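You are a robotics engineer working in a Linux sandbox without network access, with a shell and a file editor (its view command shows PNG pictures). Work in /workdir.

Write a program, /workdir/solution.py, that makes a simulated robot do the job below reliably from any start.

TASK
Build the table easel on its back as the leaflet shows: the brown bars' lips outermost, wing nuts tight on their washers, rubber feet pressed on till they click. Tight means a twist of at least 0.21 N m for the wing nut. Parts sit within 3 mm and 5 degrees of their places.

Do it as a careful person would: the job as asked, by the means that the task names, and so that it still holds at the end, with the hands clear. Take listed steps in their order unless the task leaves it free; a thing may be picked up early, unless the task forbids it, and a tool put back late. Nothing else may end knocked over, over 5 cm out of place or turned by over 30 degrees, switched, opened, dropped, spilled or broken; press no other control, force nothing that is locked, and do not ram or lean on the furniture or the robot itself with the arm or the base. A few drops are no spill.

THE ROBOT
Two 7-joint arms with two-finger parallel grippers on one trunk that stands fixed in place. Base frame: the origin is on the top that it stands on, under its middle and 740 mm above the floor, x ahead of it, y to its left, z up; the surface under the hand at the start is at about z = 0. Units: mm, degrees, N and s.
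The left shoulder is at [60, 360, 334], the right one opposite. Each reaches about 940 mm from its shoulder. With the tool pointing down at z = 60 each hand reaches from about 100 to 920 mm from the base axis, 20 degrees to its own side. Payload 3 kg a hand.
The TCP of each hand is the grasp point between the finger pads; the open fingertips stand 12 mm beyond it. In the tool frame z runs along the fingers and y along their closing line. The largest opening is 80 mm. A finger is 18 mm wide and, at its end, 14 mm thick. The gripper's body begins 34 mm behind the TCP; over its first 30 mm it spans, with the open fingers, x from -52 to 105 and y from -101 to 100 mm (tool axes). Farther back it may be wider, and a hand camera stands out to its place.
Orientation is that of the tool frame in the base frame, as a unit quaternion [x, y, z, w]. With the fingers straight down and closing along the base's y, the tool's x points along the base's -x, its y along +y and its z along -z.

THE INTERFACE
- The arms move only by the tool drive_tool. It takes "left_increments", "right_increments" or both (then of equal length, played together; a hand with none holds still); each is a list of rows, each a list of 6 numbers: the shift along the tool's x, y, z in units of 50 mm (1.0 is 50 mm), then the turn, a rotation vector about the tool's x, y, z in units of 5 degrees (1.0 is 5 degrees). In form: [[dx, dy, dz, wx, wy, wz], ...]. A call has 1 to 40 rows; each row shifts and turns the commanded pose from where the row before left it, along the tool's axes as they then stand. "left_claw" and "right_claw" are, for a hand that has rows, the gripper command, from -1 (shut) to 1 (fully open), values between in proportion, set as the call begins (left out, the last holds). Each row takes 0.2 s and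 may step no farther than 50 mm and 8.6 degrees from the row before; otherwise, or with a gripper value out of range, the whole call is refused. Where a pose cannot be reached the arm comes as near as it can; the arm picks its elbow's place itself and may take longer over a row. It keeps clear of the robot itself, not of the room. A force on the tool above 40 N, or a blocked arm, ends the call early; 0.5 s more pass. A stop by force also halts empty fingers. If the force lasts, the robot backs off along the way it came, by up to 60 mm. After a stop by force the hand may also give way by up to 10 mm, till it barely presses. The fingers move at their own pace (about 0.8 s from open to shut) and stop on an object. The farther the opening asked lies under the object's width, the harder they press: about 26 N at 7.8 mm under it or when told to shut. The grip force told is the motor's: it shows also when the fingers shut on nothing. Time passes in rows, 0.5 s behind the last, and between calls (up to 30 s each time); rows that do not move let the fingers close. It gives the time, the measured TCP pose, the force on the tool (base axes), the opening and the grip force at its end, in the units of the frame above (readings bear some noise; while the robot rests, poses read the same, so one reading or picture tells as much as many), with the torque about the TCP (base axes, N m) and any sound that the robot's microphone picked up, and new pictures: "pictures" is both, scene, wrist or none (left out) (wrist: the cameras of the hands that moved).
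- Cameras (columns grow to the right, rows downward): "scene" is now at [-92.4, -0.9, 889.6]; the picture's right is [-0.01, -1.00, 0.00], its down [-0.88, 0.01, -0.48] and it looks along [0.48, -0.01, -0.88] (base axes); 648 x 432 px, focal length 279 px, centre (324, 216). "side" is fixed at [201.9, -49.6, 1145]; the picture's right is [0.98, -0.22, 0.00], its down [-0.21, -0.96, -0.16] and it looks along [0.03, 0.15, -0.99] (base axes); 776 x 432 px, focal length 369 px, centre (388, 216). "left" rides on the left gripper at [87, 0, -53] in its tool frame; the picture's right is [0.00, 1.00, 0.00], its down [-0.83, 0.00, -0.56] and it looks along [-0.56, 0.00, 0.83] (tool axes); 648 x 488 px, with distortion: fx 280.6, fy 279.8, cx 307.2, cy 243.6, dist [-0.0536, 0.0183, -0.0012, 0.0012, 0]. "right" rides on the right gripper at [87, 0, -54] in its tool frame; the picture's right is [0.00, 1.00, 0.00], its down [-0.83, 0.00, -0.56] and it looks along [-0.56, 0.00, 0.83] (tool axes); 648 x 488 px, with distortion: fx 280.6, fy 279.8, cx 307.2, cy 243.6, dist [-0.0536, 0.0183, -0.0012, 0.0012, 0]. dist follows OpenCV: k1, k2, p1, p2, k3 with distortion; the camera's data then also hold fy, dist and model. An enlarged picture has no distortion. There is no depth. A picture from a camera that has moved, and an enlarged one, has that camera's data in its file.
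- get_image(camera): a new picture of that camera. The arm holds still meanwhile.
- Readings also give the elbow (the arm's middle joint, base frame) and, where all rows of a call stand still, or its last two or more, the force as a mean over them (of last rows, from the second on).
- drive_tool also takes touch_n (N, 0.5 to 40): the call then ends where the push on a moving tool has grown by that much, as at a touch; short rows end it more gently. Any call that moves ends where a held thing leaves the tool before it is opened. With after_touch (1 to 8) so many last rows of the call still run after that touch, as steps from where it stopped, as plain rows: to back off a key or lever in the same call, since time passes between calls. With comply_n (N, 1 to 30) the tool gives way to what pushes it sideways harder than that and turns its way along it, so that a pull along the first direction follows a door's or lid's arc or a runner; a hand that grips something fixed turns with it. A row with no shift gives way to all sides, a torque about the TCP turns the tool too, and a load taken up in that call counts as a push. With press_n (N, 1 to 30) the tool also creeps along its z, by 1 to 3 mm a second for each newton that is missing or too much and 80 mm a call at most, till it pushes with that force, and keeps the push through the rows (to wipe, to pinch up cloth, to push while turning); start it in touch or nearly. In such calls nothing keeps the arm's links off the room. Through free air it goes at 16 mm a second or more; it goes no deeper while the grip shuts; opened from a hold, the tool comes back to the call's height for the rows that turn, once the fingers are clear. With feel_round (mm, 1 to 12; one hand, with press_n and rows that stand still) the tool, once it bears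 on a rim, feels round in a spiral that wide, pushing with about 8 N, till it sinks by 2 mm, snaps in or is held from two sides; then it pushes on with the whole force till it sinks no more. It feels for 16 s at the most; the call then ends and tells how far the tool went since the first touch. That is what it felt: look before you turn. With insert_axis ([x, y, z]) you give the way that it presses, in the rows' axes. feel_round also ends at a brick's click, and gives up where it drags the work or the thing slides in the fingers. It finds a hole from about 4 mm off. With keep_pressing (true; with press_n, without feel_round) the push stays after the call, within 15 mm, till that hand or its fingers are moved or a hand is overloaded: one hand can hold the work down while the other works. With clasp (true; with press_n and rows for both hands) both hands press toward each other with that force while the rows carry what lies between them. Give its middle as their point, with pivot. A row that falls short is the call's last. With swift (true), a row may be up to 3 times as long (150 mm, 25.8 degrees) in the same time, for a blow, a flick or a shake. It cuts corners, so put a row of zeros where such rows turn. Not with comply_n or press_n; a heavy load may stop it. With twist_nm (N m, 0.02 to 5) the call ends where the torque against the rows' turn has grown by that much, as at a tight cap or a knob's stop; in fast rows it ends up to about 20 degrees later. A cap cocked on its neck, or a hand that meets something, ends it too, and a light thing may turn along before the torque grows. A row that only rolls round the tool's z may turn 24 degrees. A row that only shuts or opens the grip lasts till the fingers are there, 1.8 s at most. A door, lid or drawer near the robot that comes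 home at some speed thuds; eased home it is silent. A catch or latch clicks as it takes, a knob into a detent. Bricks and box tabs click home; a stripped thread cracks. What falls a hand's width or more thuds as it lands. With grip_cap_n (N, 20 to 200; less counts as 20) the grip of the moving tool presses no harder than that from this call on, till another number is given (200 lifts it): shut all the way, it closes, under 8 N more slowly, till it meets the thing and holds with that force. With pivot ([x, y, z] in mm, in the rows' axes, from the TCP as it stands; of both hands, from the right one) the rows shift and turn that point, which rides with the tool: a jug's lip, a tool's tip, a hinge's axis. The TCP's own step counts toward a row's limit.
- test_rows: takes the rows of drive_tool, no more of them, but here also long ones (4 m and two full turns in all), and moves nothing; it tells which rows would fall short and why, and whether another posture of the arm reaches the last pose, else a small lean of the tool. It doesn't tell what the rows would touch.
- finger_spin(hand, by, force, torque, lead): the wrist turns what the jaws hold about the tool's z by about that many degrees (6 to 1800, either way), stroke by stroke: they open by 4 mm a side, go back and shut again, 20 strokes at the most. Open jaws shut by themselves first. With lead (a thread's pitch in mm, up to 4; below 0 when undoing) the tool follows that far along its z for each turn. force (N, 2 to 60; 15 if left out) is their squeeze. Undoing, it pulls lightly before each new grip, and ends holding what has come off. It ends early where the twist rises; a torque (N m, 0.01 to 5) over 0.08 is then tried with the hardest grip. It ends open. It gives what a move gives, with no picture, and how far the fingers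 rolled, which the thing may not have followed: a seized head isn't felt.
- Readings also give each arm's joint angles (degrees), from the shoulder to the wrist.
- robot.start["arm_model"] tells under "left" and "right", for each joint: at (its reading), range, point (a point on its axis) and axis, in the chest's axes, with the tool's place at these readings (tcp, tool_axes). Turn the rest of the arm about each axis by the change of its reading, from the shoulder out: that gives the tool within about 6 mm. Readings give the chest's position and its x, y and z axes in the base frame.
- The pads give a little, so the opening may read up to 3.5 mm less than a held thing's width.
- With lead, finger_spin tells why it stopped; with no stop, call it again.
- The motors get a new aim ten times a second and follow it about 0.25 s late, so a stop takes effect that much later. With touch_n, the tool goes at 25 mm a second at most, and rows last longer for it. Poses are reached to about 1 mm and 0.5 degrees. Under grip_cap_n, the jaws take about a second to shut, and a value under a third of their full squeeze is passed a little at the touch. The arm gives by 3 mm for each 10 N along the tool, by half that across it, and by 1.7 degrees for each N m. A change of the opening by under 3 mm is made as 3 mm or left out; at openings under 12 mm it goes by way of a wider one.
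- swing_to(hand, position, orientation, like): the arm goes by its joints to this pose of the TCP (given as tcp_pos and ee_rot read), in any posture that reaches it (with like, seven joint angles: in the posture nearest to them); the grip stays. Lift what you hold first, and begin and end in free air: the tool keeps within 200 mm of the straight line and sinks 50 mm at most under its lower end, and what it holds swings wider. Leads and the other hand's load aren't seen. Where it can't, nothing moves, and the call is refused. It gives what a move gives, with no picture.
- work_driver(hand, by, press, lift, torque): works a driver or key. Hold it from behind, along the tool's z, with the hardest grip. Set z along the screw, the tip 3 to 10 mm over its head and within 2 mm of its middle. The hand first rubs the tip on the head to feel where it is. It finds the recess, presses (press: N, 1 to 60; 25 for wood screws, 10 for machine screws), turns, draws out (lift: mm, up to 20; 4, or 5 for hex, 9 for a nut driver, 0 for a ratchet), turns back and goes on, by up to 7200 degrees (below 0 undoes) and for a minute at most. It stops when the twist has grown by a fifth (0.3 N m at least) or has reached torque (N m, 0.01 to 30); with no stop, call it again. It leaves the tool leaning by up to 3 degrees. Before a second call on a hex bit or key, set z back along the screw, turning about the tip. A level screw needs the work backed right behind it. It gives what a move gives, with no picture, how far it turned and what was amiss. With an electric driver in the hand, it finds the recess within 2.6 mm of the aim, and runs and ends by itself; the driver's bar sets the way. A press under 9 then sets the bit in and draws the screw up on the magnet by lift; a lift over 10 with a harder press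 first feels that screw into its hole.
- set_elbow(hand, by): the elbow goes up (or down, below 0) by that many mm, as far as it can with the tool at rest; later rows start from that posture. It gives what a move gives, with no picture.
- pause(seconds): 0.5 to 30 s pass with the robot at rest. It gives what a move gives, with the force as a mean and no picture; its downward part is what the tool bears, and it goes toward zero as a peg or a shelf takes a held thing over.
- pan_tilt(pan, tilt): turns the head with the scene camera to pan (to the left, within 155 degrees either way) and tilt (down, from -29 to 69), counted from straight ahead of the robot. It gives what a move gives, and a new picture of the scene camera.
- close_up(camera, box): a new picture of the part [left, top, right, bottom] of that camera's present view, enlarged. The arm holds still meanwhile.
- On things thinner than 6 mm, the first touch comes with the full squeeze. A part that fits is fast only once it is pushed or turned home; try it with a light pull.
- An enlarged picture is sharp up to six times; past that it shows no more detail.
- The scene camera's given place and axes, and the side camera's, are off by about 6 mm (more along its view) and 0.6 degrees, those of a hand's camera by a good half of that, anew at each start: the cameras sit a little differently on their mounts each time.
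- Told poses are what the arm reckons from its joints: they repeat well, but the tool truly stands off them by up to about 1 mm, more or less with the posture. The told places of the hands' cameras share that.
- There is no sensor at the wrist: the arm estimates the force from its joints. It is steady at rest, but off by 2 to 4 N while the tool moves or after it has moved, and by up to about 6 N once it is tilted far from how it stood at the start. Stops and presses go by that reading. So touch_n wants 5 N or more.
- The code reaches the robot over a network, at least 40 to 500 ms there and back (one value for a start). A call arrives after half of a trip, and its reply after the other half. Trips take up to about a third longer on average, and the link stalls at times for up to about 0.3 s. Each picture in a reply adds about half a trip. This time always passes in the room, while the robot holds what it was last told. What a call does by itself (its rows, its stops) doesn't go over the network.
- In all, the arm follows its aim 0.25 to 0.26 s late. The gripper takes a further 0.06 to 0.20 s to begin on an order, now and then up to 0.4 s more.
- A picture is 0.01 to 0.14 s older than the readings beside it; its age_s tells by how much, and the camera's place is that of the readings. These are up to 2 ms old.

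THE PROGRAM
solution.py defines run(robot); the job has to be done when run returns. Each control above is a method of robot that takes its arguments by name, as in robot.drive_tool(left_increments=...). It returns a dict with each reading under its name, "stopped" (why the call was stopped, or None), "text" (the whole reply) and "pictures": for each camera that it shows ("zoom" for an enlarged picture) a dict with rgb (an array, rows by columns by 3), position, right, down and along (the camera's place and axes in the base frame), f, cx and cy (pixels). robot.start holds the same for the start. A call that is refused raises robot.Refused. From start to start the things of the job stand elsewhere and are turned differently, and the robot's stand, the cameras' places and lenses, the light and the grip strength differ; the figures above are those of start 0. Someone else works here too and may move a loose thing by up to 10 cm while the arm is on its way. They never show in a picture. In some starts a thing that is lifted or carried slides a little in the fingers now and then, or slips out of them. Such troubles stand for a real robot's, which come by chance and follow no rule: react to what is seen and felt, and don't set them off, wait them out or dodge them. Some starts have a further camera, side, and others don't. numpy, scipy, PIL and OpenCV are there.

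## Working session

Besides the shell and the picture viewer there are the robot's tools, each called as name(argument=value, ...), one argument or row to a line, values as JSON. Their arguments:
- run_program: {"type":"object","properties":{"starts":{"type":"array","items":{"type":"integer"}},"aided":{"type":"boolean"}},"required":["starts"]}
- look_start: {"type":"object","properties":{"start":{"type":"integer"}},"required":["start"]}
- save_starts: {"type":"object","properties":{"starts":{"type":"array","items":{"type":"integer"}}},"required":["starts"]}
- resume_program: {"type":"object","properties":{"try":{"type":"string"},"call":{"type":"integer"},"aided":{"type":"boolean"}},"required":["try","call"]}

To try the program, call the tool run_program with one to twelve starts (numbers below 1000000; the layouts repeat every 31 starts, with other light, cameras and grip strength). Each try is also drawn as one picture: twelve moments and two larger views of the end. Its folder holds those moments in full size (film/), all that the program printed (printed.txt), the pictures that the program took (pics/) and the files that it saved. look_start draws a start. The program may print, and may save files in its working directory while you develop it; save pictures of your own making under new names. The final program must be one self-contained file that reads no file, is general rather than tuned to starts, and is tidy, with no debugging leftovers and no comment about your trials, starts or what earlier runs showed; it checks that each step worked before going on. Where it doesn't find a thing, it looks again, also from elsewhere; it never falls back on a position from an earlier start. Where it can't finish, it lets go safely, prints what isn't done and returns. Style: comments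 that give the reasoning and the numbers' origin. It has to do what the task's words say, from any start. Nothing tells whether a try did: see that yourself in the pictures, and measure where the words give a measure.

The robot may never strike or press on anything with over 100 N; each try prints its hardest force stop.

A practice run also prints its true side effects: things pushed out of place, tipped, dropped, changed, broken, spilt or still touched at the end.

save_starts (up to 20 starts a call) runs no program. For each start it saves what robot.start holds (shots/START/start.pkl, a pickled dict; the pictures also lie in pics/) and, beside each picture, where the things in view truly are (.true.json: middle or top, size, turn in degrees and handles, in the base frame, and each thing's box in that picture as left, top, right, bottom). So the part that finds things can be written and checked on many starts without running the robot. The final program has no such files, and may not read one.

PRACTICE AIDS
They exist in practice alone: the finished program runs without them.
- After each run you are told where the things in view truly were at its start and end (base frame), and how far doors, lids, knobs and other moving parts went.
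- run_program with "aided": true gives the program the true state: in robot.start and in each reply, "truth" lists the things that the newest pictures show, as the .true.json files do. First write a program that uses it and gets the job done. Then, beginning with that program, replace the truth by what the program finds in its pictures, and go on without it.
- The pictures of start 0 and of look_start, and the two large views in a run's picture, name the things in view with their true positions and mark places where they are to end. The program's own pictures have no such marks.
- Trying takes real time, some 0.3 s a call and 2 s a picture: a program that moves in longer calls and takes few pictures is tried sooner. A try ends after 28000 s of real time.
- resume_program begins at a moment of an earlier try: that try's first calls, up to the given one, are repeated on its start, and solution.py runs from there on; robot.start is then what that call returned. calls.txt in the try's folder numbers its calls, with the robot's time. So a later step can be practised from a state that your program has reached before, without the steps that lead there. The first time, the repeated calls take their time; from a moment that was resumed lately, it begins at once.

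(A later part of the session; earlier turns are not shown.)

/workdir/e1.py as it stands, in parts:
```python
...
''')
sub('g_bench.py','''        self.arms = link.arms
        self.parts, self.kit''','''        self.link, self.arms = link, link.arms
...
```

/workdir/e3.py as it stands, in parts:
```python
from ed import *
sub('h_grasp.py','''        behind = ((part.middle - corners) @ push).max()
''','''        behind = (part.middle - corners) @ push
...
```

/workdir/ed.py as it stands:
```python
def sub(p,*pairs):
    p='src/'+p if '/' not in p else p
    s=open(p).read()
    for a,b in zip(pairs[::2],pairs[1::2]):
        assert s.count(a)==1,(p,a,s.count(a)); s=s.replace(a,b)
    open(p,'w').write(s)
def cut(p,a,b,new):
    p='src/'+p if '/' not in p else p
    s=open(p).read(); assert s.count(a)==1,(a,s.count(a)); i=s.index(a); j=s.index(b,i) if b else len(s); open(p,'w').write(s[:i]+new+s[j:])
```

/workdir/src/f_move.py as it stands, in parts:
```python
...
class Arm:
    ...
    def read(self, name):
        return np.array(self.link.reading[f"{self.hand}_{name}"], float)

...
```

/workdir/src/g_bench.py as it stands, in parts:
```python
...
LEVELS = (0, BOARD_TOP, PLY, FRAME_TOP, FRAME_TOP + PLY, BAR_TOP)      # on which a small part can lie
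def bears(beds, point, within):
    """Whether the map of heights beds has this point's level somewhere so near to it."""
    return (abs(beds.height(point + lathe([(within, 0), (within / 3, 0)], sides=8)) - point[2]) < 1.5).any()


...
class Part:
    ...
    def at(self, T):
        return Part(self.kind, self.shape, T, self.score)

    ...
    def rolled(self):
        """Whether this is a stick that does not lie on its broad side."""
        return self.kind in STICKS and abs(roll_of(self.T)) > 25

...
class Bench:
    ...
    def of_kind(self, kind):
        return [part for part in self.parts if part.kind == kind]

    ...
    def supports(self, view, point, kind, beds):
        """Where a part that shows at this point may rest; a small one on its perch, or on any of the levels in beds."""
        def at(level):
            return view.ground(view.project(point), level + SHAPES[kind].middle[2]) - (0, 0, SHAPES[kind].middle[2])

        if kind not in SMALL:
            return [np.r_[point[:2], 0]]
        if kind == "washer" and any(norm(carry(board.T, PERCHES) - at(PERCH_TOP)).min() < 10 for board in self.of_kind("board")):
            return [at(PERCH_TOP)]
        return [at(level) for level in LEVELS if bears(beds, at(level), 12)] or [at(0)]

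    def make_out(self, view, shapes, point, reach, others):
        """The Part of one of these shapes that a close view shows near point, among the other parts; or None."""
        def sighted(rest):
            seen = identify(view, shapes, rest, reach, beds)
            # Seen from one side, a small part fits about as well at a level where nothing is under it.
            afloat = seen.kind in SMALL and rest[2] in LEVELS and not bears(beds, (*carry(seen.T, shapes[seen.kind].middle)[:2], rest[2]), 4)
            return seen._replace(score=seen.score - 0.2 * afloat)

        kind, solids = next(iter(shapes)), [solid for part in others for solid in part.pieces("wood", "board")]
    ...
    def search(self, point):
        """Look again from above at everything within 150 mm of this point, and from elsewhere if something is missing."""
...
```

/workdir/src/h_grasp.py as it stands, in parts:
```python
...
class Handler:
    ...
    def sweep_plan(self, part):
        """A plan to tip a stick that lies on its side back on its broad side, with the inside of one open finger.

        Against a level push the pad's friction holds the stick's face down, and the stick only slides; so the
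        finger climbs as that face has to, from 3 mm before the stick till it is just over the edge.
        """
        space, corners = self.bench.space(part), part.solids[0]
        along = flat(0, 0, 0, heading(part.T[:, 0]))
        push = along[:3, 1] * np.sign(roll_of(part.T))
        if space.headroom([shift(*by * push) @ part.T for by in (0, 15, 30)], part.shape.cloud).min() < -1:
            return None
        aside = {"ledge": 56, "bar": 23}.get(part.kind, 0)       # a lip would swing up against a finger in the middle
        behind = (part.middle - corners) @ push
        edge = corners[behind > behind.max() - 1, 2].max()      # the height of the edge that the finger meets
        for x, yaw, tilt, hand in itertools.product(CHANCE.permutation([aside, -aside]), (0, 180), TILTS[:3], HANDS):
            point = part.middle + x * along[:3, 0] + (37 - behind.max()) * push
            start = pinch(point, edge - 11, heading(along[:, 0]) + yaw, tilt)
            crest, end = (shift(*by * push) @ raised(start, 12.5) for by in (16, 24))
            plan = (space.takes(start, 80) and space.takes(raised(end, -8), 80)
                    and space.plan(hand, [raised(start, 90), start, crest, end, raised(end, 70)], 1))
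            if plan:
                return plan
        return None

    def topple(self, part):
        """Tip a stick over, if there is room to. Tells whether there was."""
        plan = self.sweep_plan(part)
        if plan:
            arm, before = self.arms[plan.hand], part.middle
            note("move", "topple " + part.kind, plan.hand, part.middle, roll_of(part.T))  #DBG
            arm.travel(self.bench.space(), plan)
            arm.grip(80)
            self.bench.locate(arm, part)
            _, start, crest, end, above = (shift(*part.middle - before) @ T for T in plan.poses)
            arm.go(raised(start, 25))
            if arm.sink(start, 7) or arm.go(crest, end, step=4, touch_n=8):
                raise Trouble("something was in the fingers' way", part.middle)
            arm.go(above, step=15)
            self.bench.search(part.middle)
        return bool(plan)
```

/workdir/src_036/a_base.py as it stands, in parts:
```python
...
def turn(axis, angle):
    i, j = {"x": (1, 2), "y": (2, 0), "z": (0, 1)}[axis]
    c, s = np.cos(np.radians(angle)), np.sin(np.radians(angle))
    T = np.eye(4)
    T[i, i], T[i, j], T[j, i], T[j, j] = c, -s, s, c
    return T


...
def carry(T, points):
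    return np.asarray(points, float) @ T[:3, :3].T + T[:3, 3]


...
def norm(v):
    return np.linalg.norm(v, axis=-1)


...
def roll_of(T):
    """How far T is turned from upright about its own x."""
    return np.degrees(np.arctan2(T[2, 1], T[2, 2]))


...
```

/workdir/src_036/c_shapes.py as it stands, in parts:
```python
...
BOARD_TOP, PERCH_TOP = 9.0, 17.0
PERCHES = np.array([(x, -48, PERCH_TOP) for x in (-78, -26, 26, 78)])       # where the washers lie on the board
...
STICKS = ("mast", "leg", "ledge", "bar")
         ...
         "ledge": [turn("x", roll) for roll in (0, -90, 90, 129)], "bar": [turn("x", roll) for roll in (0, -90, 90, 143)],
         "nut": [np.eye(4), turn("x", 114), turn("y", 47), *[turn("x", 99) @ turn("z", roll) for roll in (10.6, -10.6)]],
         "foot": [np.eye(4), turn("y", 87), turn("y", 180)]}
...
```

resume_program(
  try="037_start259",
  call=330,
)

```text
start 259: the program ran to its end; ended at 557 s after 123 calls; force stops 0; side effects: none; picture: runs/039_start259/film.png
truly, at the start (base frame, mm): easel back frame middle [293.0, -427.0, 25.0], turned -20.0 degrees; easel leg middle [442.0, -206.0, 6.0], turned 5.0 degrees; easel leg middle [345.0, -153.0, 6.0], turned 5.0 degrees; easel mast middle [464.0, -33.0, 6.0], turned 152.0 degrees; canvas ledge middle [416.0, -793.0, 16.0], turned -97.0 degrees; top clamp bar middle [549.0, -790.0, 12.0], turned -115.0 degrees; easel washer middle [228.0, -709.0, 18.0], turned 92.0 degrees; easel washer middle [230.0, -761.0, 18.0], turned 92.0 degrees; easel washer middle [232.0, -813.0, 18.0], turned 92.0 degrees; easel washer middle [235.0, -865.0, 18.0], turned 92.0 degrees; wing nut middle [372.0, -619.0, 9.0], turned 84.0 degrees; wing nut middle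 [81.0, -574.0, 9.0], turned 123.0 degrees; wing nut middle [327.0, -903.0, 5.0], turned 174.0 degrees; wing nut middle [185.0, -973.0, 9.0], turned 156.0 degrees; rubber foot middle [132.0, -662.0, 10.0], turned -69.0 degrees; rubber foot middle [162.0, -813.0, 10.0], turned -4.0 degrees
truly, at the end (base frame, mm): easel back frame middle [200.0, -40.0, 25.0], turned 0.0 degrees; easel leg middle [175.0, 22.0, 20.0], turned -68.0 degrees; easel leg middle [345.0, -146.0, 6.0], turned 92.0 degrees; easel mast middle [237.0, -40.0, 20.0], turned 0.0 degrees; canvas ledge middle [318.0, -293.0, 16.0], turned -9.0 degrees; top clamp bar middle [472.0, -21.0, 12.0], turned -12.0 degrees; easel washer middle [228.0, -709.0, 18.0], turned 92.0 degrees; easel washer middle [230.0, -761.0, 18.0], turned 92.0 degrees; easel washer middle [232.0, -813.0, 18.0], turned 92.0 degrees; easel washer middle [235.0, -865.0, 18.0], turned 92.0 degrees; wing nut middle [372.0, -619.0, 9.0], turned 84.0 degrees; wing nut middle [81.0, -574.0, 9.0], turned 123.0 degrees; wing nut middle [327.0, -903.0, 5.0], turned 174.0 degrees; wing nut middle [185.0, -973.0, 9.0], turned 156.0 degrees; rubber foot middle [132.0, -662.0, 10.0], turned -69.0 degrees; rubber foot middle [162.0, -813.0, 10.0], turned -4.0 degrees
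```

```bash
cd /workdir; ./lg 039 259 57 400 | grep -v "seen \['\(foot\|nut\|washer\|leg\)" | tail -30; ./lg 036 265 400 700 | grep -v "in hand\|STEP\|grip\|stud \[" | head -70
```

```text
57 458 STATE bar [(143, array([330., -238., 7]))]
57 458 move bar left [463.31 -61.29 16.81] 0.0 makeshift 34/0 slack 0
64 475 locate bar 0.99 [0.42 -1.18 0]
68 480 grip 32.2 0.5 37.5 [1.48 0.57 0.3]
70 481 in hand bar [-0.15 0.17 0.01 0.38 -0 -0.58] 0.80
76 491 set down bar [0.87 -0.55 0.01]
80 495 locate bar 0.99 [1.1 -0.84 0]
80 495 STATE bar [(143, array([464., -69., 7]))]
80 495 move topple bar left [464.41 -69.36 7.22] 143.0
85 499 locate bar 0.95 [0.14 0.14 -0]
98 520 seen ['bar'] [466 -45 10] 36 bar 0.79 90 [467.15 -38.88 12] -98
101 520 STATE bar [(-90, array([465., -51., 12]))]
101 520 move topple bar left [465.49 -50.77 12] -90.0
108 536 locate bar 0.70 [0.7 -0.25 0]
120 555 seen ['bar'] [472 -20 10] 35 bar 0.95 0 [471.72 -21.29 0] 0
123 555 STATE bar [(0, array([472., -21., 12]))]
123 555 END cpu 23
404 516 seen ['washer'] [243 -743 18] 15 washer 0.87 0 [242.59 -743.8 17] 0
425 542 depth 8.39 7.60
431 547 on stud washer 2 [-0.17 0.38 0.65 0 0 0] 1.00
431 547 fetch washer 3 right [242.97 -794.48 17.8] costs 0.0 0.2 0.1
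436 558 TROUBLE the washer was not where it had been
443 565 seen ['board'] [297 -749 10] 68 board 0.94 0 [297.02 -749.8 0] 0
444 565 seen ['washer'] [269 -847 10] 13 washer 0.73 0 [268.67 -846.96 9] 0
445 565 seen ['washer'] [265 -789 10] 13 washer 0.8 0 [264.72 -788.65 17] 0
446 565 seen ['nut'] [350 -726 10] 15 nut 0.54 0 [346.38 -729.67 9] 0
452 577 seen ['nut'] [348 -732 10] 15 nut 0.68 0 [346.82 -729.98 9] 0
452 577 fetch washer 3 right [264.72 -788.65 17.8] costs 0.0 0.2 0.1
457 588 seen ['washer'] [265 -789 18] 15 washer 0.87 0 [264.6 -789.45 17] 0
474 609 depth 7.99 7.09
480 615 on stud washer 3 [-0.04 -0.05 0.6 0 0 0] 1.00
480 615 fetch washer 4 right [268.67 -846.96 9.8] costs 0.0 0.2 0.1
485 626 TROUBLE the washer was not where it had been
495 636 seen ['board'] [297 -750 10] 68 board 0.96 0 [297.16 -750.12 0] 0
496 636 seen ['washer'] [268 -846 10] 13 washer 0.69 0 [268.24 -846 9] 0
497 636 seen ['nut'] [350 -724 10] 15 nut 0.6 0 [348.46 -727.21 0] 0
503 648 seen ['nut'] [347 -730 10] 15 nut 0.64 0 [346.53 -729.91 9] 0
509 654 seen ['nut'] [347 -721 10] 16 nut 0.65 0 [346.56 -729.7 9] 0
509 654 fetch washer 4 right [268.24 -846 9.8] costs 0.0 0.2 0.1
514 663 seen ['washer'] [268 -846 10] 15 washer 0.5 0 [275.71 -847.02 9] 0
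514 663 TROUBLE the washer was not where it had been
522 670 seen ['board'] [297 -749 10] 68 board 0.96 0 [297.17 -749.8 0] 0
523 670 seen ['washer'] [268 -846 10] 13 washer 0.69 0 [268.23 -845.77 9] 0
524 670 seen ['nut'] [350 -725 10] 15 nut 0.59 0 [346.56 -729.59 9] 0
530 679 seen ['nut'] [347 -729 10] 15 nut 0.61 0 [346.34 -729.79 9] 0
536 685 seen ['nut'] [347 -721 10] 16 nut 0.67 0 [346.52 -729.45 9] 0
536 685 fetch washer 4 right [268.23 -845.77 9.8] costs 0.0 0.2 0.1
541 695 TROUBLE the washer was not where it had been
549 702 seen ['board'] [297 -750 10] 68 board 0.95 0 [297.16 -750.16 0] 0
550 702 seen ['washer'] [268 -846 10] 13 washer 0.69 0 [268.2 -845.95 9] 0
551 702 seen ['nut'] [350 -725 10] 15 nut 0.58 0 [346.51 -729.89 9] 0
557 712 seen ['nut'] [347 -729 10] 15 nut 0.61 0 [346.29 -729.85 9] 0
563 718 seen ['nut'] [346 -721 10] 16 nut 0.68 0 [345.96 -729.88 9] 0
563 718 move frame left [300 -80 0] 0.0 
570 733 locate frame 0.87 [1.11 -0.05 0]
582 752 set down frame [-0.51 0.16 -0.59]
586 756 locate frame 0.87 [-1.07 0.52 0]
586 756 fetch washer 4 right [268.2 -845.95 9.8] costs 0.0 0.2 0.1
591 762 seen ['washer'] [268 -846 10] 15 washer 0.49 0 [275.82 -846.9 9] 0
591 762 TROUBLE the washer was not where it had been
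599 769 seen ['board'] [297 -749 10] 68 board 0.96 0 [297.08 -749.89 0] 0
600 769 seen ['washer'] [268 -846 10] 13 washer 0.69 0 [268.18 -845.88 9] 0
601 769 seen ['nut'] [350 -725 10] 15 nut 0.58 0 [346.46 -729.74 9] 0
607 780 seen ['nut'] [347 -730 10] 15 nut 0.61 0 [346.63 -730.04 9] 0
613 786 seen ['nut'] [347 -721 10] 16 nut 0.64 0 [346.3 -729.73 9] 0
613 786 fetch washer 4 right [268.18 -845.88 9.8] costs 0.0 0.2 0.1
618 796 TROUBLE the washer was not where it had been
626 803 seen ['board'] [297 -749 10] 68 board 0.96 0 [297.29 -749.83 0] 0
627 803 seen ['washer'] [269 -846 10] 13 washer 0.69 0 [268.36 -845.72 9] 0
628 803 seen ['nut'] [350 -724 10] 15 nut 0.59 0 [346.59 -729.63 9] 0
634 814 seen ['nut'] [347 -730 10] 15 nut 0.63 0 [346.57 -730.04 9] 0
640 820 seen ['nut'] [347 -721 10] 16 nut 0.63 0 [346.37 -729.54 9] 0
640 820 fetch washer 4 right [268.36 -845.72 9.8] costs 0.0 0.2 0.1
645 833 seen ['washer'] [268 -846 10] 15 washer 0.86 0 [268.22 -846.47 17] 0
667 866 depth 8.09 7.40
673 871 on stud washer 4 [-0.54 -0.15 0.52 0 0 0] 1.00
673 871 fetch nut 1 right [291.36 -538.79 8.85] costs 2.0 1.1 0.3
678 883 seen ['nut'] [291 -539 9] 15 nut 0.86 0 [291.12 -539.52 -0] 0
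693 906 depth 3.89 4.39
699 912 on stud nut 1 [-0.68 -0.29 0.51 0 0 1.33] 0.86
```

```bash
cd /workdir && cat > e4.py <<'EOF'
from ed import *
cut('g_bench.py','''        if kind == "washer" and any(norm(carry(board.T, PERCHES)''','''    def make_out(''','''        perch = min((norm(carry(board.T, PERCHES) - at(PERCH_TOP)).min() for board in self.of_kind("board") if kind == "washer"), default=99)
        levels = [level for level in LEVELS if perch > 10 and bears(beds, at(level), 12)] + [PERCH_TOP] * int(perch < 22)
        return [at(level) for level in levels or [0]]

''')
EOF
python e4.py; ./lg 036 265 880 960 | head -30;  ./lg 036 265 1190 1560 | grep -v "STEP\|grip\|stud \[" | head -90
```

```text
880 1288 locate frame 0.84 [0.61 -0.43 0]
880 1288 fetch nut 3 right [74.75 -852.72 8.85] costs 2.0 0.4 0.3
890 1302 seen ['nut'] [75 -853 9] 15 nut 0.87 0 [73.86 -853.88 -0] 0
894 1308 grip 11.3 8.5 15.5 [-0.46 -0.62 -0.15]
903 1320 in hand nut [-2.86 0.14 -0.64 -1.09 -0.46 -1.04] 0.66
907 1323 stud [0.77 -0.06] 0.84
910 1327 depth -1.28 4.39
911 1344 felt [-0.4 -4.89 3.92]
912 1344 in hand nut [-0.58 0.15 -0.09 -0.11 -0.06 0.09] 0.32
916 1349 on stud nut 3 None 0.58
917 1349 on stud nut 3 None 0.58
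918 1349 locate frame 0.77 [5.5 0.22 -0]
919 1349 on stud nut 3 None 0.58
919 1349 TROUBLE the nut 3 is not on its stud
924 1360 locate frame 0.76 [0.07 0.23 0]
925 1360 on stud nut 3 None 0.58
930 1364 locate frame 0.79 [0.6 0.02 0]
933 1364 seen ['nut'] [175 -33 10] 16 nut 0.54 0 [173.8 -33.21 0] 0
934 1364 seen ['foot'] [304 58 10] 15 foot 0.6 87 [296.1 59.65 8.05] 0
936 1364 seen ['nut'] [388 207 10] 15 nut 0.59 99 [402.46 184.89 6.79] 90
947 1384 seen ['nut'] [173 -33 10] 14 nut 0.45 0 [172.47 -36.38 0] 0
948 1384 seen ['foot'] [304 59 10] 15 foot 0.55 87 [297.73 59.68 8.05] -4
957 1399 seen ['nut'] [176 -34 10] 16 nut 0.47 47 [171.89 -30.36 5.32] 13
958 1399 seen ['foot'] [303 60 10] 15 foot 0.54 87 [297.29 61.53 8.05] 0
959 1399 STEP nut 3
959 1399 fetch nut 3 right [346.37 -729.54 17.85] costs 2.0 0.1 0.3
1194 1798 seen ['nut'] [177 -32 10] 16 nut 0.57 47 [169.44 -35.2 5.32] 22
1204 1811 seen ['nut'] [176 -34 10] 16 nut 0.49 0 [169.19 -28.01 0] 0
1205 1811 seen ['foot'] [304 60 10] 15 foot 0.49 87 [296.34 62.27 8.05] -1
1205 1811 fetch nut 4 right [175.42 -32.73 11.35] costs 0.7 0.3 0.1
1210 1820 seen ['nut'] [175 -33 11] 15 nut 0.48 0 [174.57 -32.65 -0] 0
1210 1820 TROUBLE the nut was not where it had been
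1219 1828 seen ['nut'] [175 -33 10] 16 nut 0.58 0 [174.49 -32.66 0] 0
1220 1828 seen ['foot'] [305 60 10] 15 foot 0.61 87 [292.28 60.28 8.05] 0
1222 1828 seen ['nut'] [388 207 10] 15 nut 0.57 99 [397.01 182.37 6.79] 68
1231 1842 seen ['nut'] [176 -32 10] 16 nut 0.51 47 [171.11 -37.16 5.32] 31
1232 1842 seen ['foot'] [308 60 10] 13 foot 0.61 87 [297.2 59.62 8.05] -5
1241 1854 seen ['nut'] [175 -34 10] 16 nut 0.46 47 [171.73 -31.37 5.32] 17
1242 1854 seen ['foot'] [303 60 10] 15 foot 0.54 87 [289.99 60.33 8.05] 0
1242 1854 fetch nut 4 left [174.49 -32.66 8.85] costs 0.0 0.3 0.2
1252 1872 seen ['nut'] [174 -33 9] 15 nut 0.49 47 [179.63 -30.67 5.32] -156
1252 1872 TROUBLE the nut was not where it had been
1263 1888 seen ['nut'] [175 -32 10] 16 nut 0.57 0 [174.45 -32.8 0] 0
1264 1888 seen ['foot'] [305 59 10] 15 foot 0.61 87 [292.13 60.1 8.05] 0
1266 1888 seen ['nut'] [388 209 10] 14 nut 0.59 99 [403.34 186.11 6.79] 92
1275 1904 seen ['nut'] [177 -31 10] 16 nut 0.56 47 [173.25 -36.69 5.32] 34
1276 1904 seen ['foot'] [306 59 10] 14 foot 0.61 87 [317.12 59.05 8.05] -179
1285 1916 seen ['nut'] [175 -33 10] 16 nut 0.49 47 [171.85 -31.12 5.32] 14
1286 1916 seen ['foot'] [304 60 10] 15 foot 0.55 87 [290.09 60.22 8.05] 0
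1286 1916 move frame left [300 -160 0] 90.0 
1293 1935 locate frame 0.82 [0.06 0.19 0]
1299 1941 in hand frame [-0.03 -0.05 0.1 0.55 0.28 0.09] 0.82
1305 1950 set down frame [1.29 -0.53 -0.79]
1309 1955 locate frame 0.81 [0.84 -0.68 0]
1309 1955 fetch nut 4 left [174.45 -32.8 8.85] costs 0.0 0.3 0.2
1314 1961 seen ['nut'] [174 -33 9] 15 nut 0.52 47 [169.64 -35.37 5.32] 24
1314 1961 TROUBLE the nut was not where it had been
1325 1979 seen ['nut'] [175 -32 10] 16 nut 0.57 0 [174.32 -32.4 0] 0
1326 1979 seen ['foot'] [304 60 10] 15 foot 0.61 87 [292.08 60.56 8.05] 0
1328 1979 seen ['nut'] [388 208 10] 14 nut 0.55 0 [399.93 196 0] 0
1337 1996 seen ['nut'] [177 -32 10] 16 nut 0.55 47 [172.69 -36.84 5.32] 32
1338 1996 seen ['foot'] [305 59 10] 15 foot 0.58 87 [297.28 58.35 8.05] 1
1347 2010 seen ['nut'] [175 -33 10] 16 nut 0.48 47 [172 -30.33 5.32] 13
1348 2010 seen ['foot'] [304 60 10] 15 foot 0.53 87 [290.35 60.44 8.05] 1
1348 2010 fetch nut 4 right [174.32 -32.4 8.85] costs 0.0 0.9 0.1
1353 2023 seen ['nut'] [174 -32 9] 15 nut 0.47 47 [169.05 -35.23 5.32] 24
1353 2023 TROUBLE the nut was not where it had been
1362 2036 seen ['nut'] [175 -32 10] 16 nut 0.57 0 [174.59 -32.63 0] 0
1363 2036 seen ['foot'] [304 59 10] 15 foot 0.62 87 [292.28 60.21 8.05] 0
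1365 2036 seen ['nut'] [388 208 10] 14 nut 0.64 99 [402.64 185.63 6.79] 88
1374 2053 seen ['nut'] [176 -32 10] 16 nut 0.5 47 [171.33 -36.84 5.32] 31
1375 2053 seen ['foot'] [305 61 10] 14 foot 0.64 87 [297.34 59.3 8.05] -2
1384 2067 seen ['nut'] [175 -33 10] 16 nut 0.48 47 [171.94 -30.96 5.32] 14
1385 2067 seen ['foot'] [304 60 10] 15 foot 0.53 87 [290.24 60.37 8.05] 0
1385 2067 fetch nut 4 right [174.59 -32.63 8.85] costs 0.0 0.9 0.1
1390 2076 seen ['nut'] [175 -33 9] 15 nut 0.48 47 [179.63 -30.68 5.32] -156
1390 2076 TROUBLE the nut was not where it had been
1399 2084 seen ['nut'] [175 -33 10] 16 nut 0.55 0 [174.38 -32.42 0] 0
1400 2084 seen ['foot'] [304 60 10] 15 foot 0.61 87 [292.14 60.43 8.05] 0
1402 2084 seen ['nut'] [388 208 10] 14 nut 0.57 99 [402.43 185.53 6.79] 87
1411 2100 seen ['nut'] [176 -32 10] 16 nut 0.55 47 [172.86 -36.71 5.32] 34
1412 2100 seen ['foot'] [308 59 10] 13 foot 0.61 87 [297.17 58.6 8.05] 1
1421 2113 seen ['nut'] [175 -33 10] 16 nut 0.5 47 [171.79 -30.87 5.32] 14
1422 2113 seen ['foot'] [304 60 10] 15 foot 0.54 87 [310.69 61.44 8.05] 176
1422 2113 move frame left [300 -120 0] -149.99 
1429 2133 locate frame 0.78 [-0.05 -0.21 0]
1435 2140 in hand frame [1.24 0.13 -0.39 0.4 -0.05 0.04] 0.88
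1441 2152 set down frame [0.05 -1.51 -0.92]
1445 2156 locate frame 0.78 [0.76 -1.33 0]
1445 2156 fetch nut 4 right [178.25 -33.13 11.35] costs 1.1 0.3 3.1
1456 2175 seen ['nut'] [178 -33 11] 15 nut 0.45 47 [167.85 -36.95 5.32] 27
1456 2175 TROUBLE the nut was not where it had been
1461 2185 locate frame 0.82 [0.14 0.64 0]
1464 2185 seen ['nut'] [174 -33 10] 16 nut 0.59 0 [174.22 -32.72 0] 0
1465 2185 seen ['foot'] [305 60 10] 15 foot 0.62 87 [291.55 60.16 8.05] 0
1467 2185 seen ['nut'] [388 208 10] 14 nut 0.54 99 [402.57 185.47 6.79] 89
1476 2201 seen ['nut'] [176 -31 10] 16 nut 0.51 47 [171.22 -37.07 5.32] 31
1477 2201 seen ['foot'] [305 59 10] 14 foot 0.45 87 [310.14 70.31 8.05] -92
1486 2214 seen ['nut'] [175 -33 10] 16 nut 0.48 47 [171.76 -30.83 5.32] 14
1487 2214 seen ['foot'] [304 61 10] 15 foot 0.54 87 [290.08 60.44 8.05] -1
1487 2214 fetch nut 4 right [174.22 -32.72 8.85] costs 2.0 0.4 0.6
1492 2224 seen ['nut'] [174 -33 9] 15 nut 0.57 47 [178.6 -30.78 5.32] -156
1492 2224 TROUBLE the nut had been moved
1494 2227 fetch nut 4 right [172.69 -33.42 11.35] costs 2.7 4.2 0.3
1499 2237 seen ['nut'] [173 -33 11] 15 nut 0.58 47 [169.79 -35.16 5.32] 24
1508 2248 in hand nut [-0.08 0.13 0 0.07 -0.68 0.37] 0.51
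1513 2259 depth 0.09 4.39
1514 2274 felt [3.68 -6.83 10.94]
1515 2274 in hand nut [-0.57 -0.51 -0.02 0.45 -0.18 -12.56] 0.30
1519 2279 on stud nut 4 None 0.58
1520 2279 on stud nut 4 None 0.58
1521 2279 locate frame 0.19 [-1.49 -3.04 0]
1521 2279 seen ['frame'] [292 -126 29] 15 frame 0.71 0 [299.81 -127.33 0] 0
1522 2279 on stud nut 4 None 0.58
1522 2279 TROUBLE the nut 4 is not on its stud
1527 2288 locate frame 0.82 [-0.17 0.28 0]
```

```bash
cd /workdir && cat sh.py; python sh.py 036 265 890 903 912 1210 1219 1314 1499 1508 1515 w=420
```

```text
# python sh.py RUN START n1 n2 ... : tagged views with the fitted edges (red) ; -0 prefix shows the expected pose
from dbg import *
import sys
c=load(int(sys.argv[1]),int(sys.argv[2])); ims=[]
for a in sys.argv[3:]:
    if a.startswith('w='): continue
    n=int(a.strip('er')); D=[d for d in c['views'] if d['n']==n]; d=D[0]; v=view_of(d,c['folder']); items=[]
    for d in D:
        if 'kind' in d and 'r' not in a:
            T=d['T0'] if 'e' in a or d['T1'] is None else d['T1']
            sh=SHAPES[d['kind']] if d['kind']!='frame' else [easel(k) for k in range(20) if len(easel(k).solids)==d['count']][0]
            items.append((sh,T))
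    im=overlay(v,items); cv2.putText(im,'%s %s %.2f'%(a,d['name'],d.get('score',0)),(8,28),0,.9,(0,255,255),2); ims.append(im)
w=[int(a[2:]) for a in sys.argv if a.startswith('w=')]
grid(ims,min(len(ims),3 if len(ims)!=4 else 2),w=w[0] if w else 480)
```

View /workdir/pics/a.png

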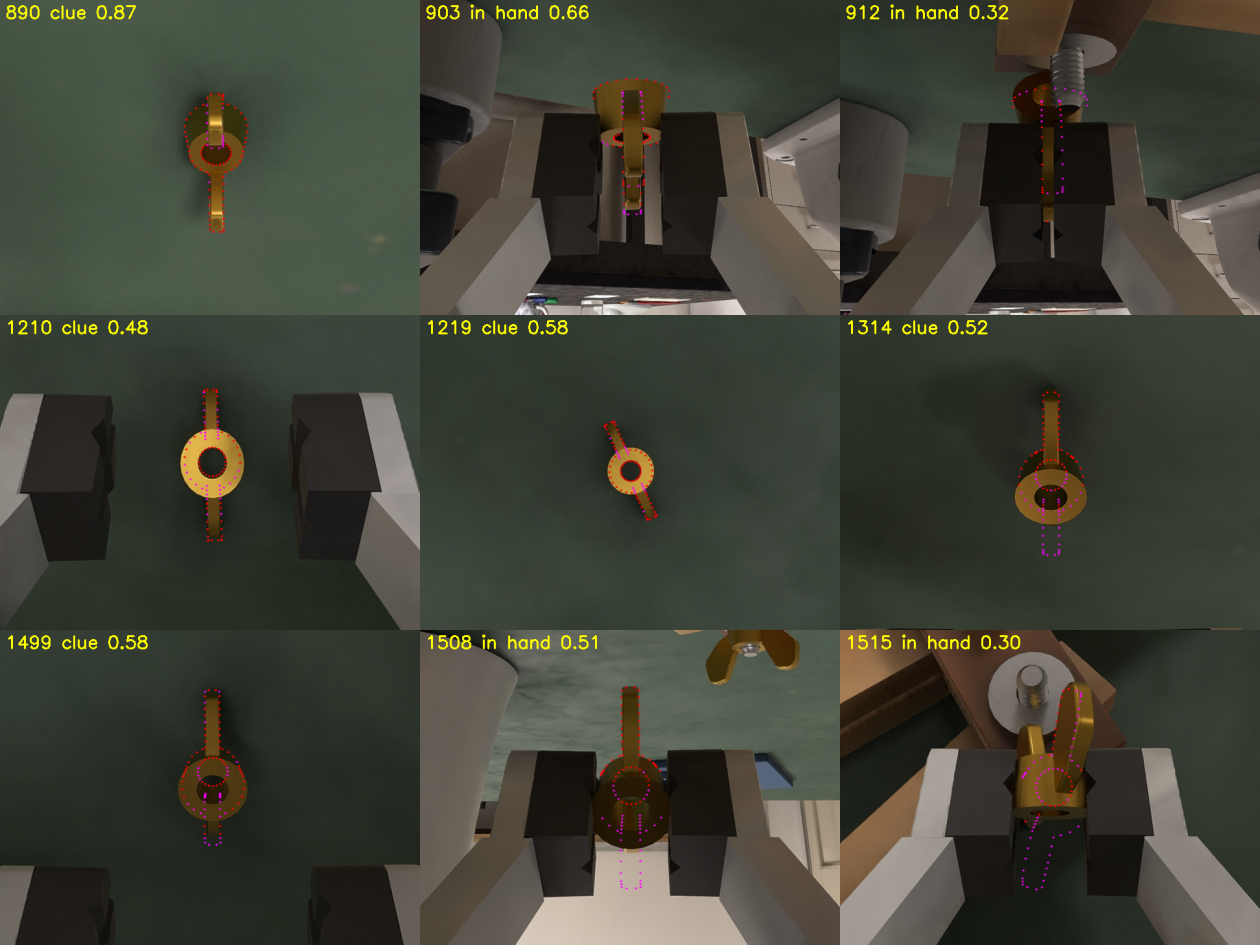

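```bash
cd /workdir && cat > e5.py <<'EOF'
from ed import *
sub('c_shapes.py','''turn("x", 114), turn("y", 47), *[''','''turn("x", 114), turn("y", 47), turn("x", 180), *[''')
sub('g_bench.py','''        """Whether this is a stick that does not lie on its broad side."""
        return self.kind in STICKS and abs(roll_of(self.T)) > 25''','''        """Whether this is a stick that does not lie on its broad side, or a nut that stands on its wings."""
        return abs(roll_of(self.T)) > (25 if self.kind in STICKS else 160 if self.kind == "nut" else 180)''')
sub('h_grasp.py','''        """A plan to tip a stick that lies on its side back on its broad side, with the inside of one open finger.

        Against a level push the pad's friction holds the stick's face down, and the stick only slides; so the
        finger climbs as that face has to, from 3 mm before the stick till''','''        """A plan to tip a rolled part over toward its plain way to lie, with the inside of one open finger.

        Against a level push the pad's friction holds the part's face down, and the part only slides; so the
        finger climbs as that face has to, from 3 mm before the part till''','''"""Tip a stick over, if''','''"""Tip a part over, if''')
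EOF
python e5.py; python - <<'EOF'
import glob,re
for f in sorted(glob.glob('/workdir/runs/03[2-6]_*/log.txt')):
    L=open(f).read().splitlines()
    for i,l in enumerate(L):
        m=re.search(r'in hand (nut|washer|foot) \[(.*)\] ([\d.]+)',l)
        if m and not any(k in L[i-1] for k in('depth','felt')):
            v=[float(x) for x in m.group(2).split()]
            if max(map(abs,v[:3]))>1.3 or max(map(abs,v[3:5]))>5 or float(m.group(3))<0.5:
                nxt=[re.sub(r'\s+',' ',' '.join(x.split()[2:]))[:38] for x in L[i+1:i+7] if any(k in x for k in('depth','felt','TROUBLE','short','on stud'))][:3]
                print(f[14:26],l.split()[0],m.group(1),[round(x,1) for x in v],m.group(3),'|',' | '.join(re.sub(r'(\.\d)\d+',r'\1',x) for x in nxt))
EOF
```

```text
034_start187 248 washer [5.1, -0.1, -2.8, 0.2, -9.9, 0.0] 0.98 | depth 2.7 9.7 | depth 2.6 9.7 | felt [ 0.0 -0.9 9.8]
034_start187 719 nut [0.1, 0.0, 0.0, -0.1, 0.2, -0.9] 0.31 | depth -0.4 4.3 | felt [ 5.4 -3.8 3.6 ] | on stud nut 4 [ -2.2 -0.0 0.2 0. 0.
034_start187 847 foot [-0.4, -0.0, -4.2, 0.1, 2.7, -0.0] 0.95 | short 2.8
034_start187 919 foot [9.0, 0.1, -0.2, -0.1, -11.3, -0.0] 0.83 | TROUBLE the foot 2 has slid too far in
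034_start187 939 foot [8.8, -0.1, 0.8, 0.1, -12.3, 0.0] 0.91 | TROUBLE the foot 2 has slid too far in
034_start191 373 washer [0.0, -0.1, -2.8, 0.1, -3.1, -0.0] 0.91 | depth 3.5 12.0 | depth 3.7 12.0 | felt [ 1.9 -1.5 9.2]
034_start191 682 nut [7.1, -0.1, 2.3, 0.1, -15.0, -0.7] 0.64 | depth 3.8 4.3 | on stud nut 3 None 0.5 | on stud nut 3 None 0.5
034_start205 380 washer [1.5, 0.1, 0.1, 0.1, 0.1, -0.0] 0.87 | depth -0.0 6.3 | felt [ 1.9 -1.1 7.3 ] | on stud washer 4 [ 0.6 -0.0 0.7 0. 
034_start211 982 foot [-0.5, -0.1, -4.1, 0.1, 2.2, -0.0] 0.98 | TROUBLE the foot 1 has slid too far in
034_start214 344 washer [1.4, 0.0, 0.1, 0.1, -1.0, -0.0] 0.90 | depth 0.2 7.4 | felt [1.3 1.4 8.3 ] | on stud washer 3 [0.4 0.0 0.7 0. 0.
035_start221 541 nut [-1.4, 0.1, -0.2, -0.1, -1.7, -11.3] 0.65 | depth 2.7 4.3 | on stud nut 2 [ 1.6 -0.1 0.8 0. 0. 
035_start221 1086 foot [0.8, 0.1, -6.9, -0.1, -2.5, 0.0] 0.81 | TROUBLE the foot 2 has slid too far in
035_start225 870 foot [-0.1, -0.0, -0.3, 0.0, -1.6, 0.0] 0.39 | TROUBLE the foot 1 has slid too far in
035_start227 917 foot [5.7, 0.0, -6.0, 0.1, -17.3, 0.0] 0.59 | TROUBLE the foot 1 has slid too far in | TROUBLE the foot was not where it had 
035_start227 1051 foot [1.2, -0.1, 4.8, 0.7, -12.4, 0.1] 0.67 | TROUBLE the foot 2 has slid too far in
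035_start228 1029 foot [1.4, 0.0, 4.7, -0.2, -12.8, -0.0] 0.68 | TROUBLE the foot 2 has slid too far in | TROUBLE the foot was not where it had 
035_start231 644 nut [7.8, 0.0, 0.4, 0.1, -16.2, 0.3] 0.83 | TROUBLE the nut 3 has slid too far in 
035_start236 393 washer [-2.0, 0.1, -0.0, -0.4, -1.8, 0.0] 0.86 | depth 7.1 6.2 | on stud washer 4 [-0.3 -0.2 0.5 0. 
035_start242 410 washer [2.7, 0.0, -0.5, 0.0, -2.6, 0.0] 0.93 | depth 8.3 7.5 | on stud washer 3 [-1.1 0.1 0.4 0. 0
035_start242 437 washer [-1.4, 0.1, -0.1, -0.2, 0.4, 0.0] 0.80 | depth 0.3 6.8 | felt [-0.2 -4.9 7.9 ] | TROUBLE the washer 4 has slid too far 
035_start242 472 washer [-1.3, 0.0, -0.1, -0.3, -0.1, -0.0] 0.92 | depth 12.2 11.0
035_start245 361 washer [5.7, 0.0, -3.6, -0.0, -2.6, 0.0] 0.81 | TROUBLE the washer 3 has slid too far 
036_start265 903 nut [-2.9, 0.1, -0.6, -1.1, -0.5, -1.0] 0.66 | depth -1.2 4.3 | felt [-0.4 -4.8 3.9] | on stud nut 3 None 0.5
036_start267 350 washer [2.6, -0.0, -0.5, 0.1, -2.4, 0.0] 0.84 | depth 7.5 6.9 | on stud washer 4 [-0.6 0.0 -0.0 0. 
036_start270 311 washer [-1.3, 0.1, -0.1, -0.5, 0.1, 0.0] 0.95 | depth 7.4 6.6 | on stud washer 2 [-0.6 -0.2 0.5 0. 0
036_start270 348 washer [-3.7, 0.1, -0.1, 0.1, 0.3, 0.0] 0.87 | depth -1.2 7.1 | felt [ 0.7 -4.9 8.2] | on stud washer 3 [0.8 0.1 0.8 0. 0. 
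036_start275 341 washer [-2.1, 0.0, -0.2, -0.3, 0.6, -0.0] 0.73 | depth 0.9 7.6 | felt [0. 0.3 8.4] | on stud washer 3 [-1.3 -0.2 0.4 0. 
036_start275 544 nut [-2.1, -0.0, -0.0, 0.0, 0.5, -0.2] 0.76 | TROUBLE the left arm fell short or met
036_start275 856 nut [-1.3, 0.0, -0.1, 0.2, -1.0, 0.6] 0.69 | depth 3.0 4.3 | on stud nut 4 [-0.5 -0.0 0.5 0. 0. 
036_start277 868 foot [0.2, -0.0, -1.5, 0.1, 3.1, -0.0] 0.77 | short 11.5 | felt 8.2 | TROUBLE the foot 1 did not click
036_start278 344 washer [1.4, 0.1, 0.2, 0.6, -0.1, -0.0] 0.89 | depth 7.4 6.8 | on stud washer 4 [-0.6 0.3 0.2 0. 0.
036_start278 850 foot [2.5, 0.1, 2.9, 0.0, -11.2, 0.0] 0.85 | TROUBLE the foot 1 has slid too far in
036_start278 992 foot [3.1, 0.2, -1.9, 0.1, -10.8, 0.0] 0.86 | TROUBLE the foot 2 has slid too far in
```

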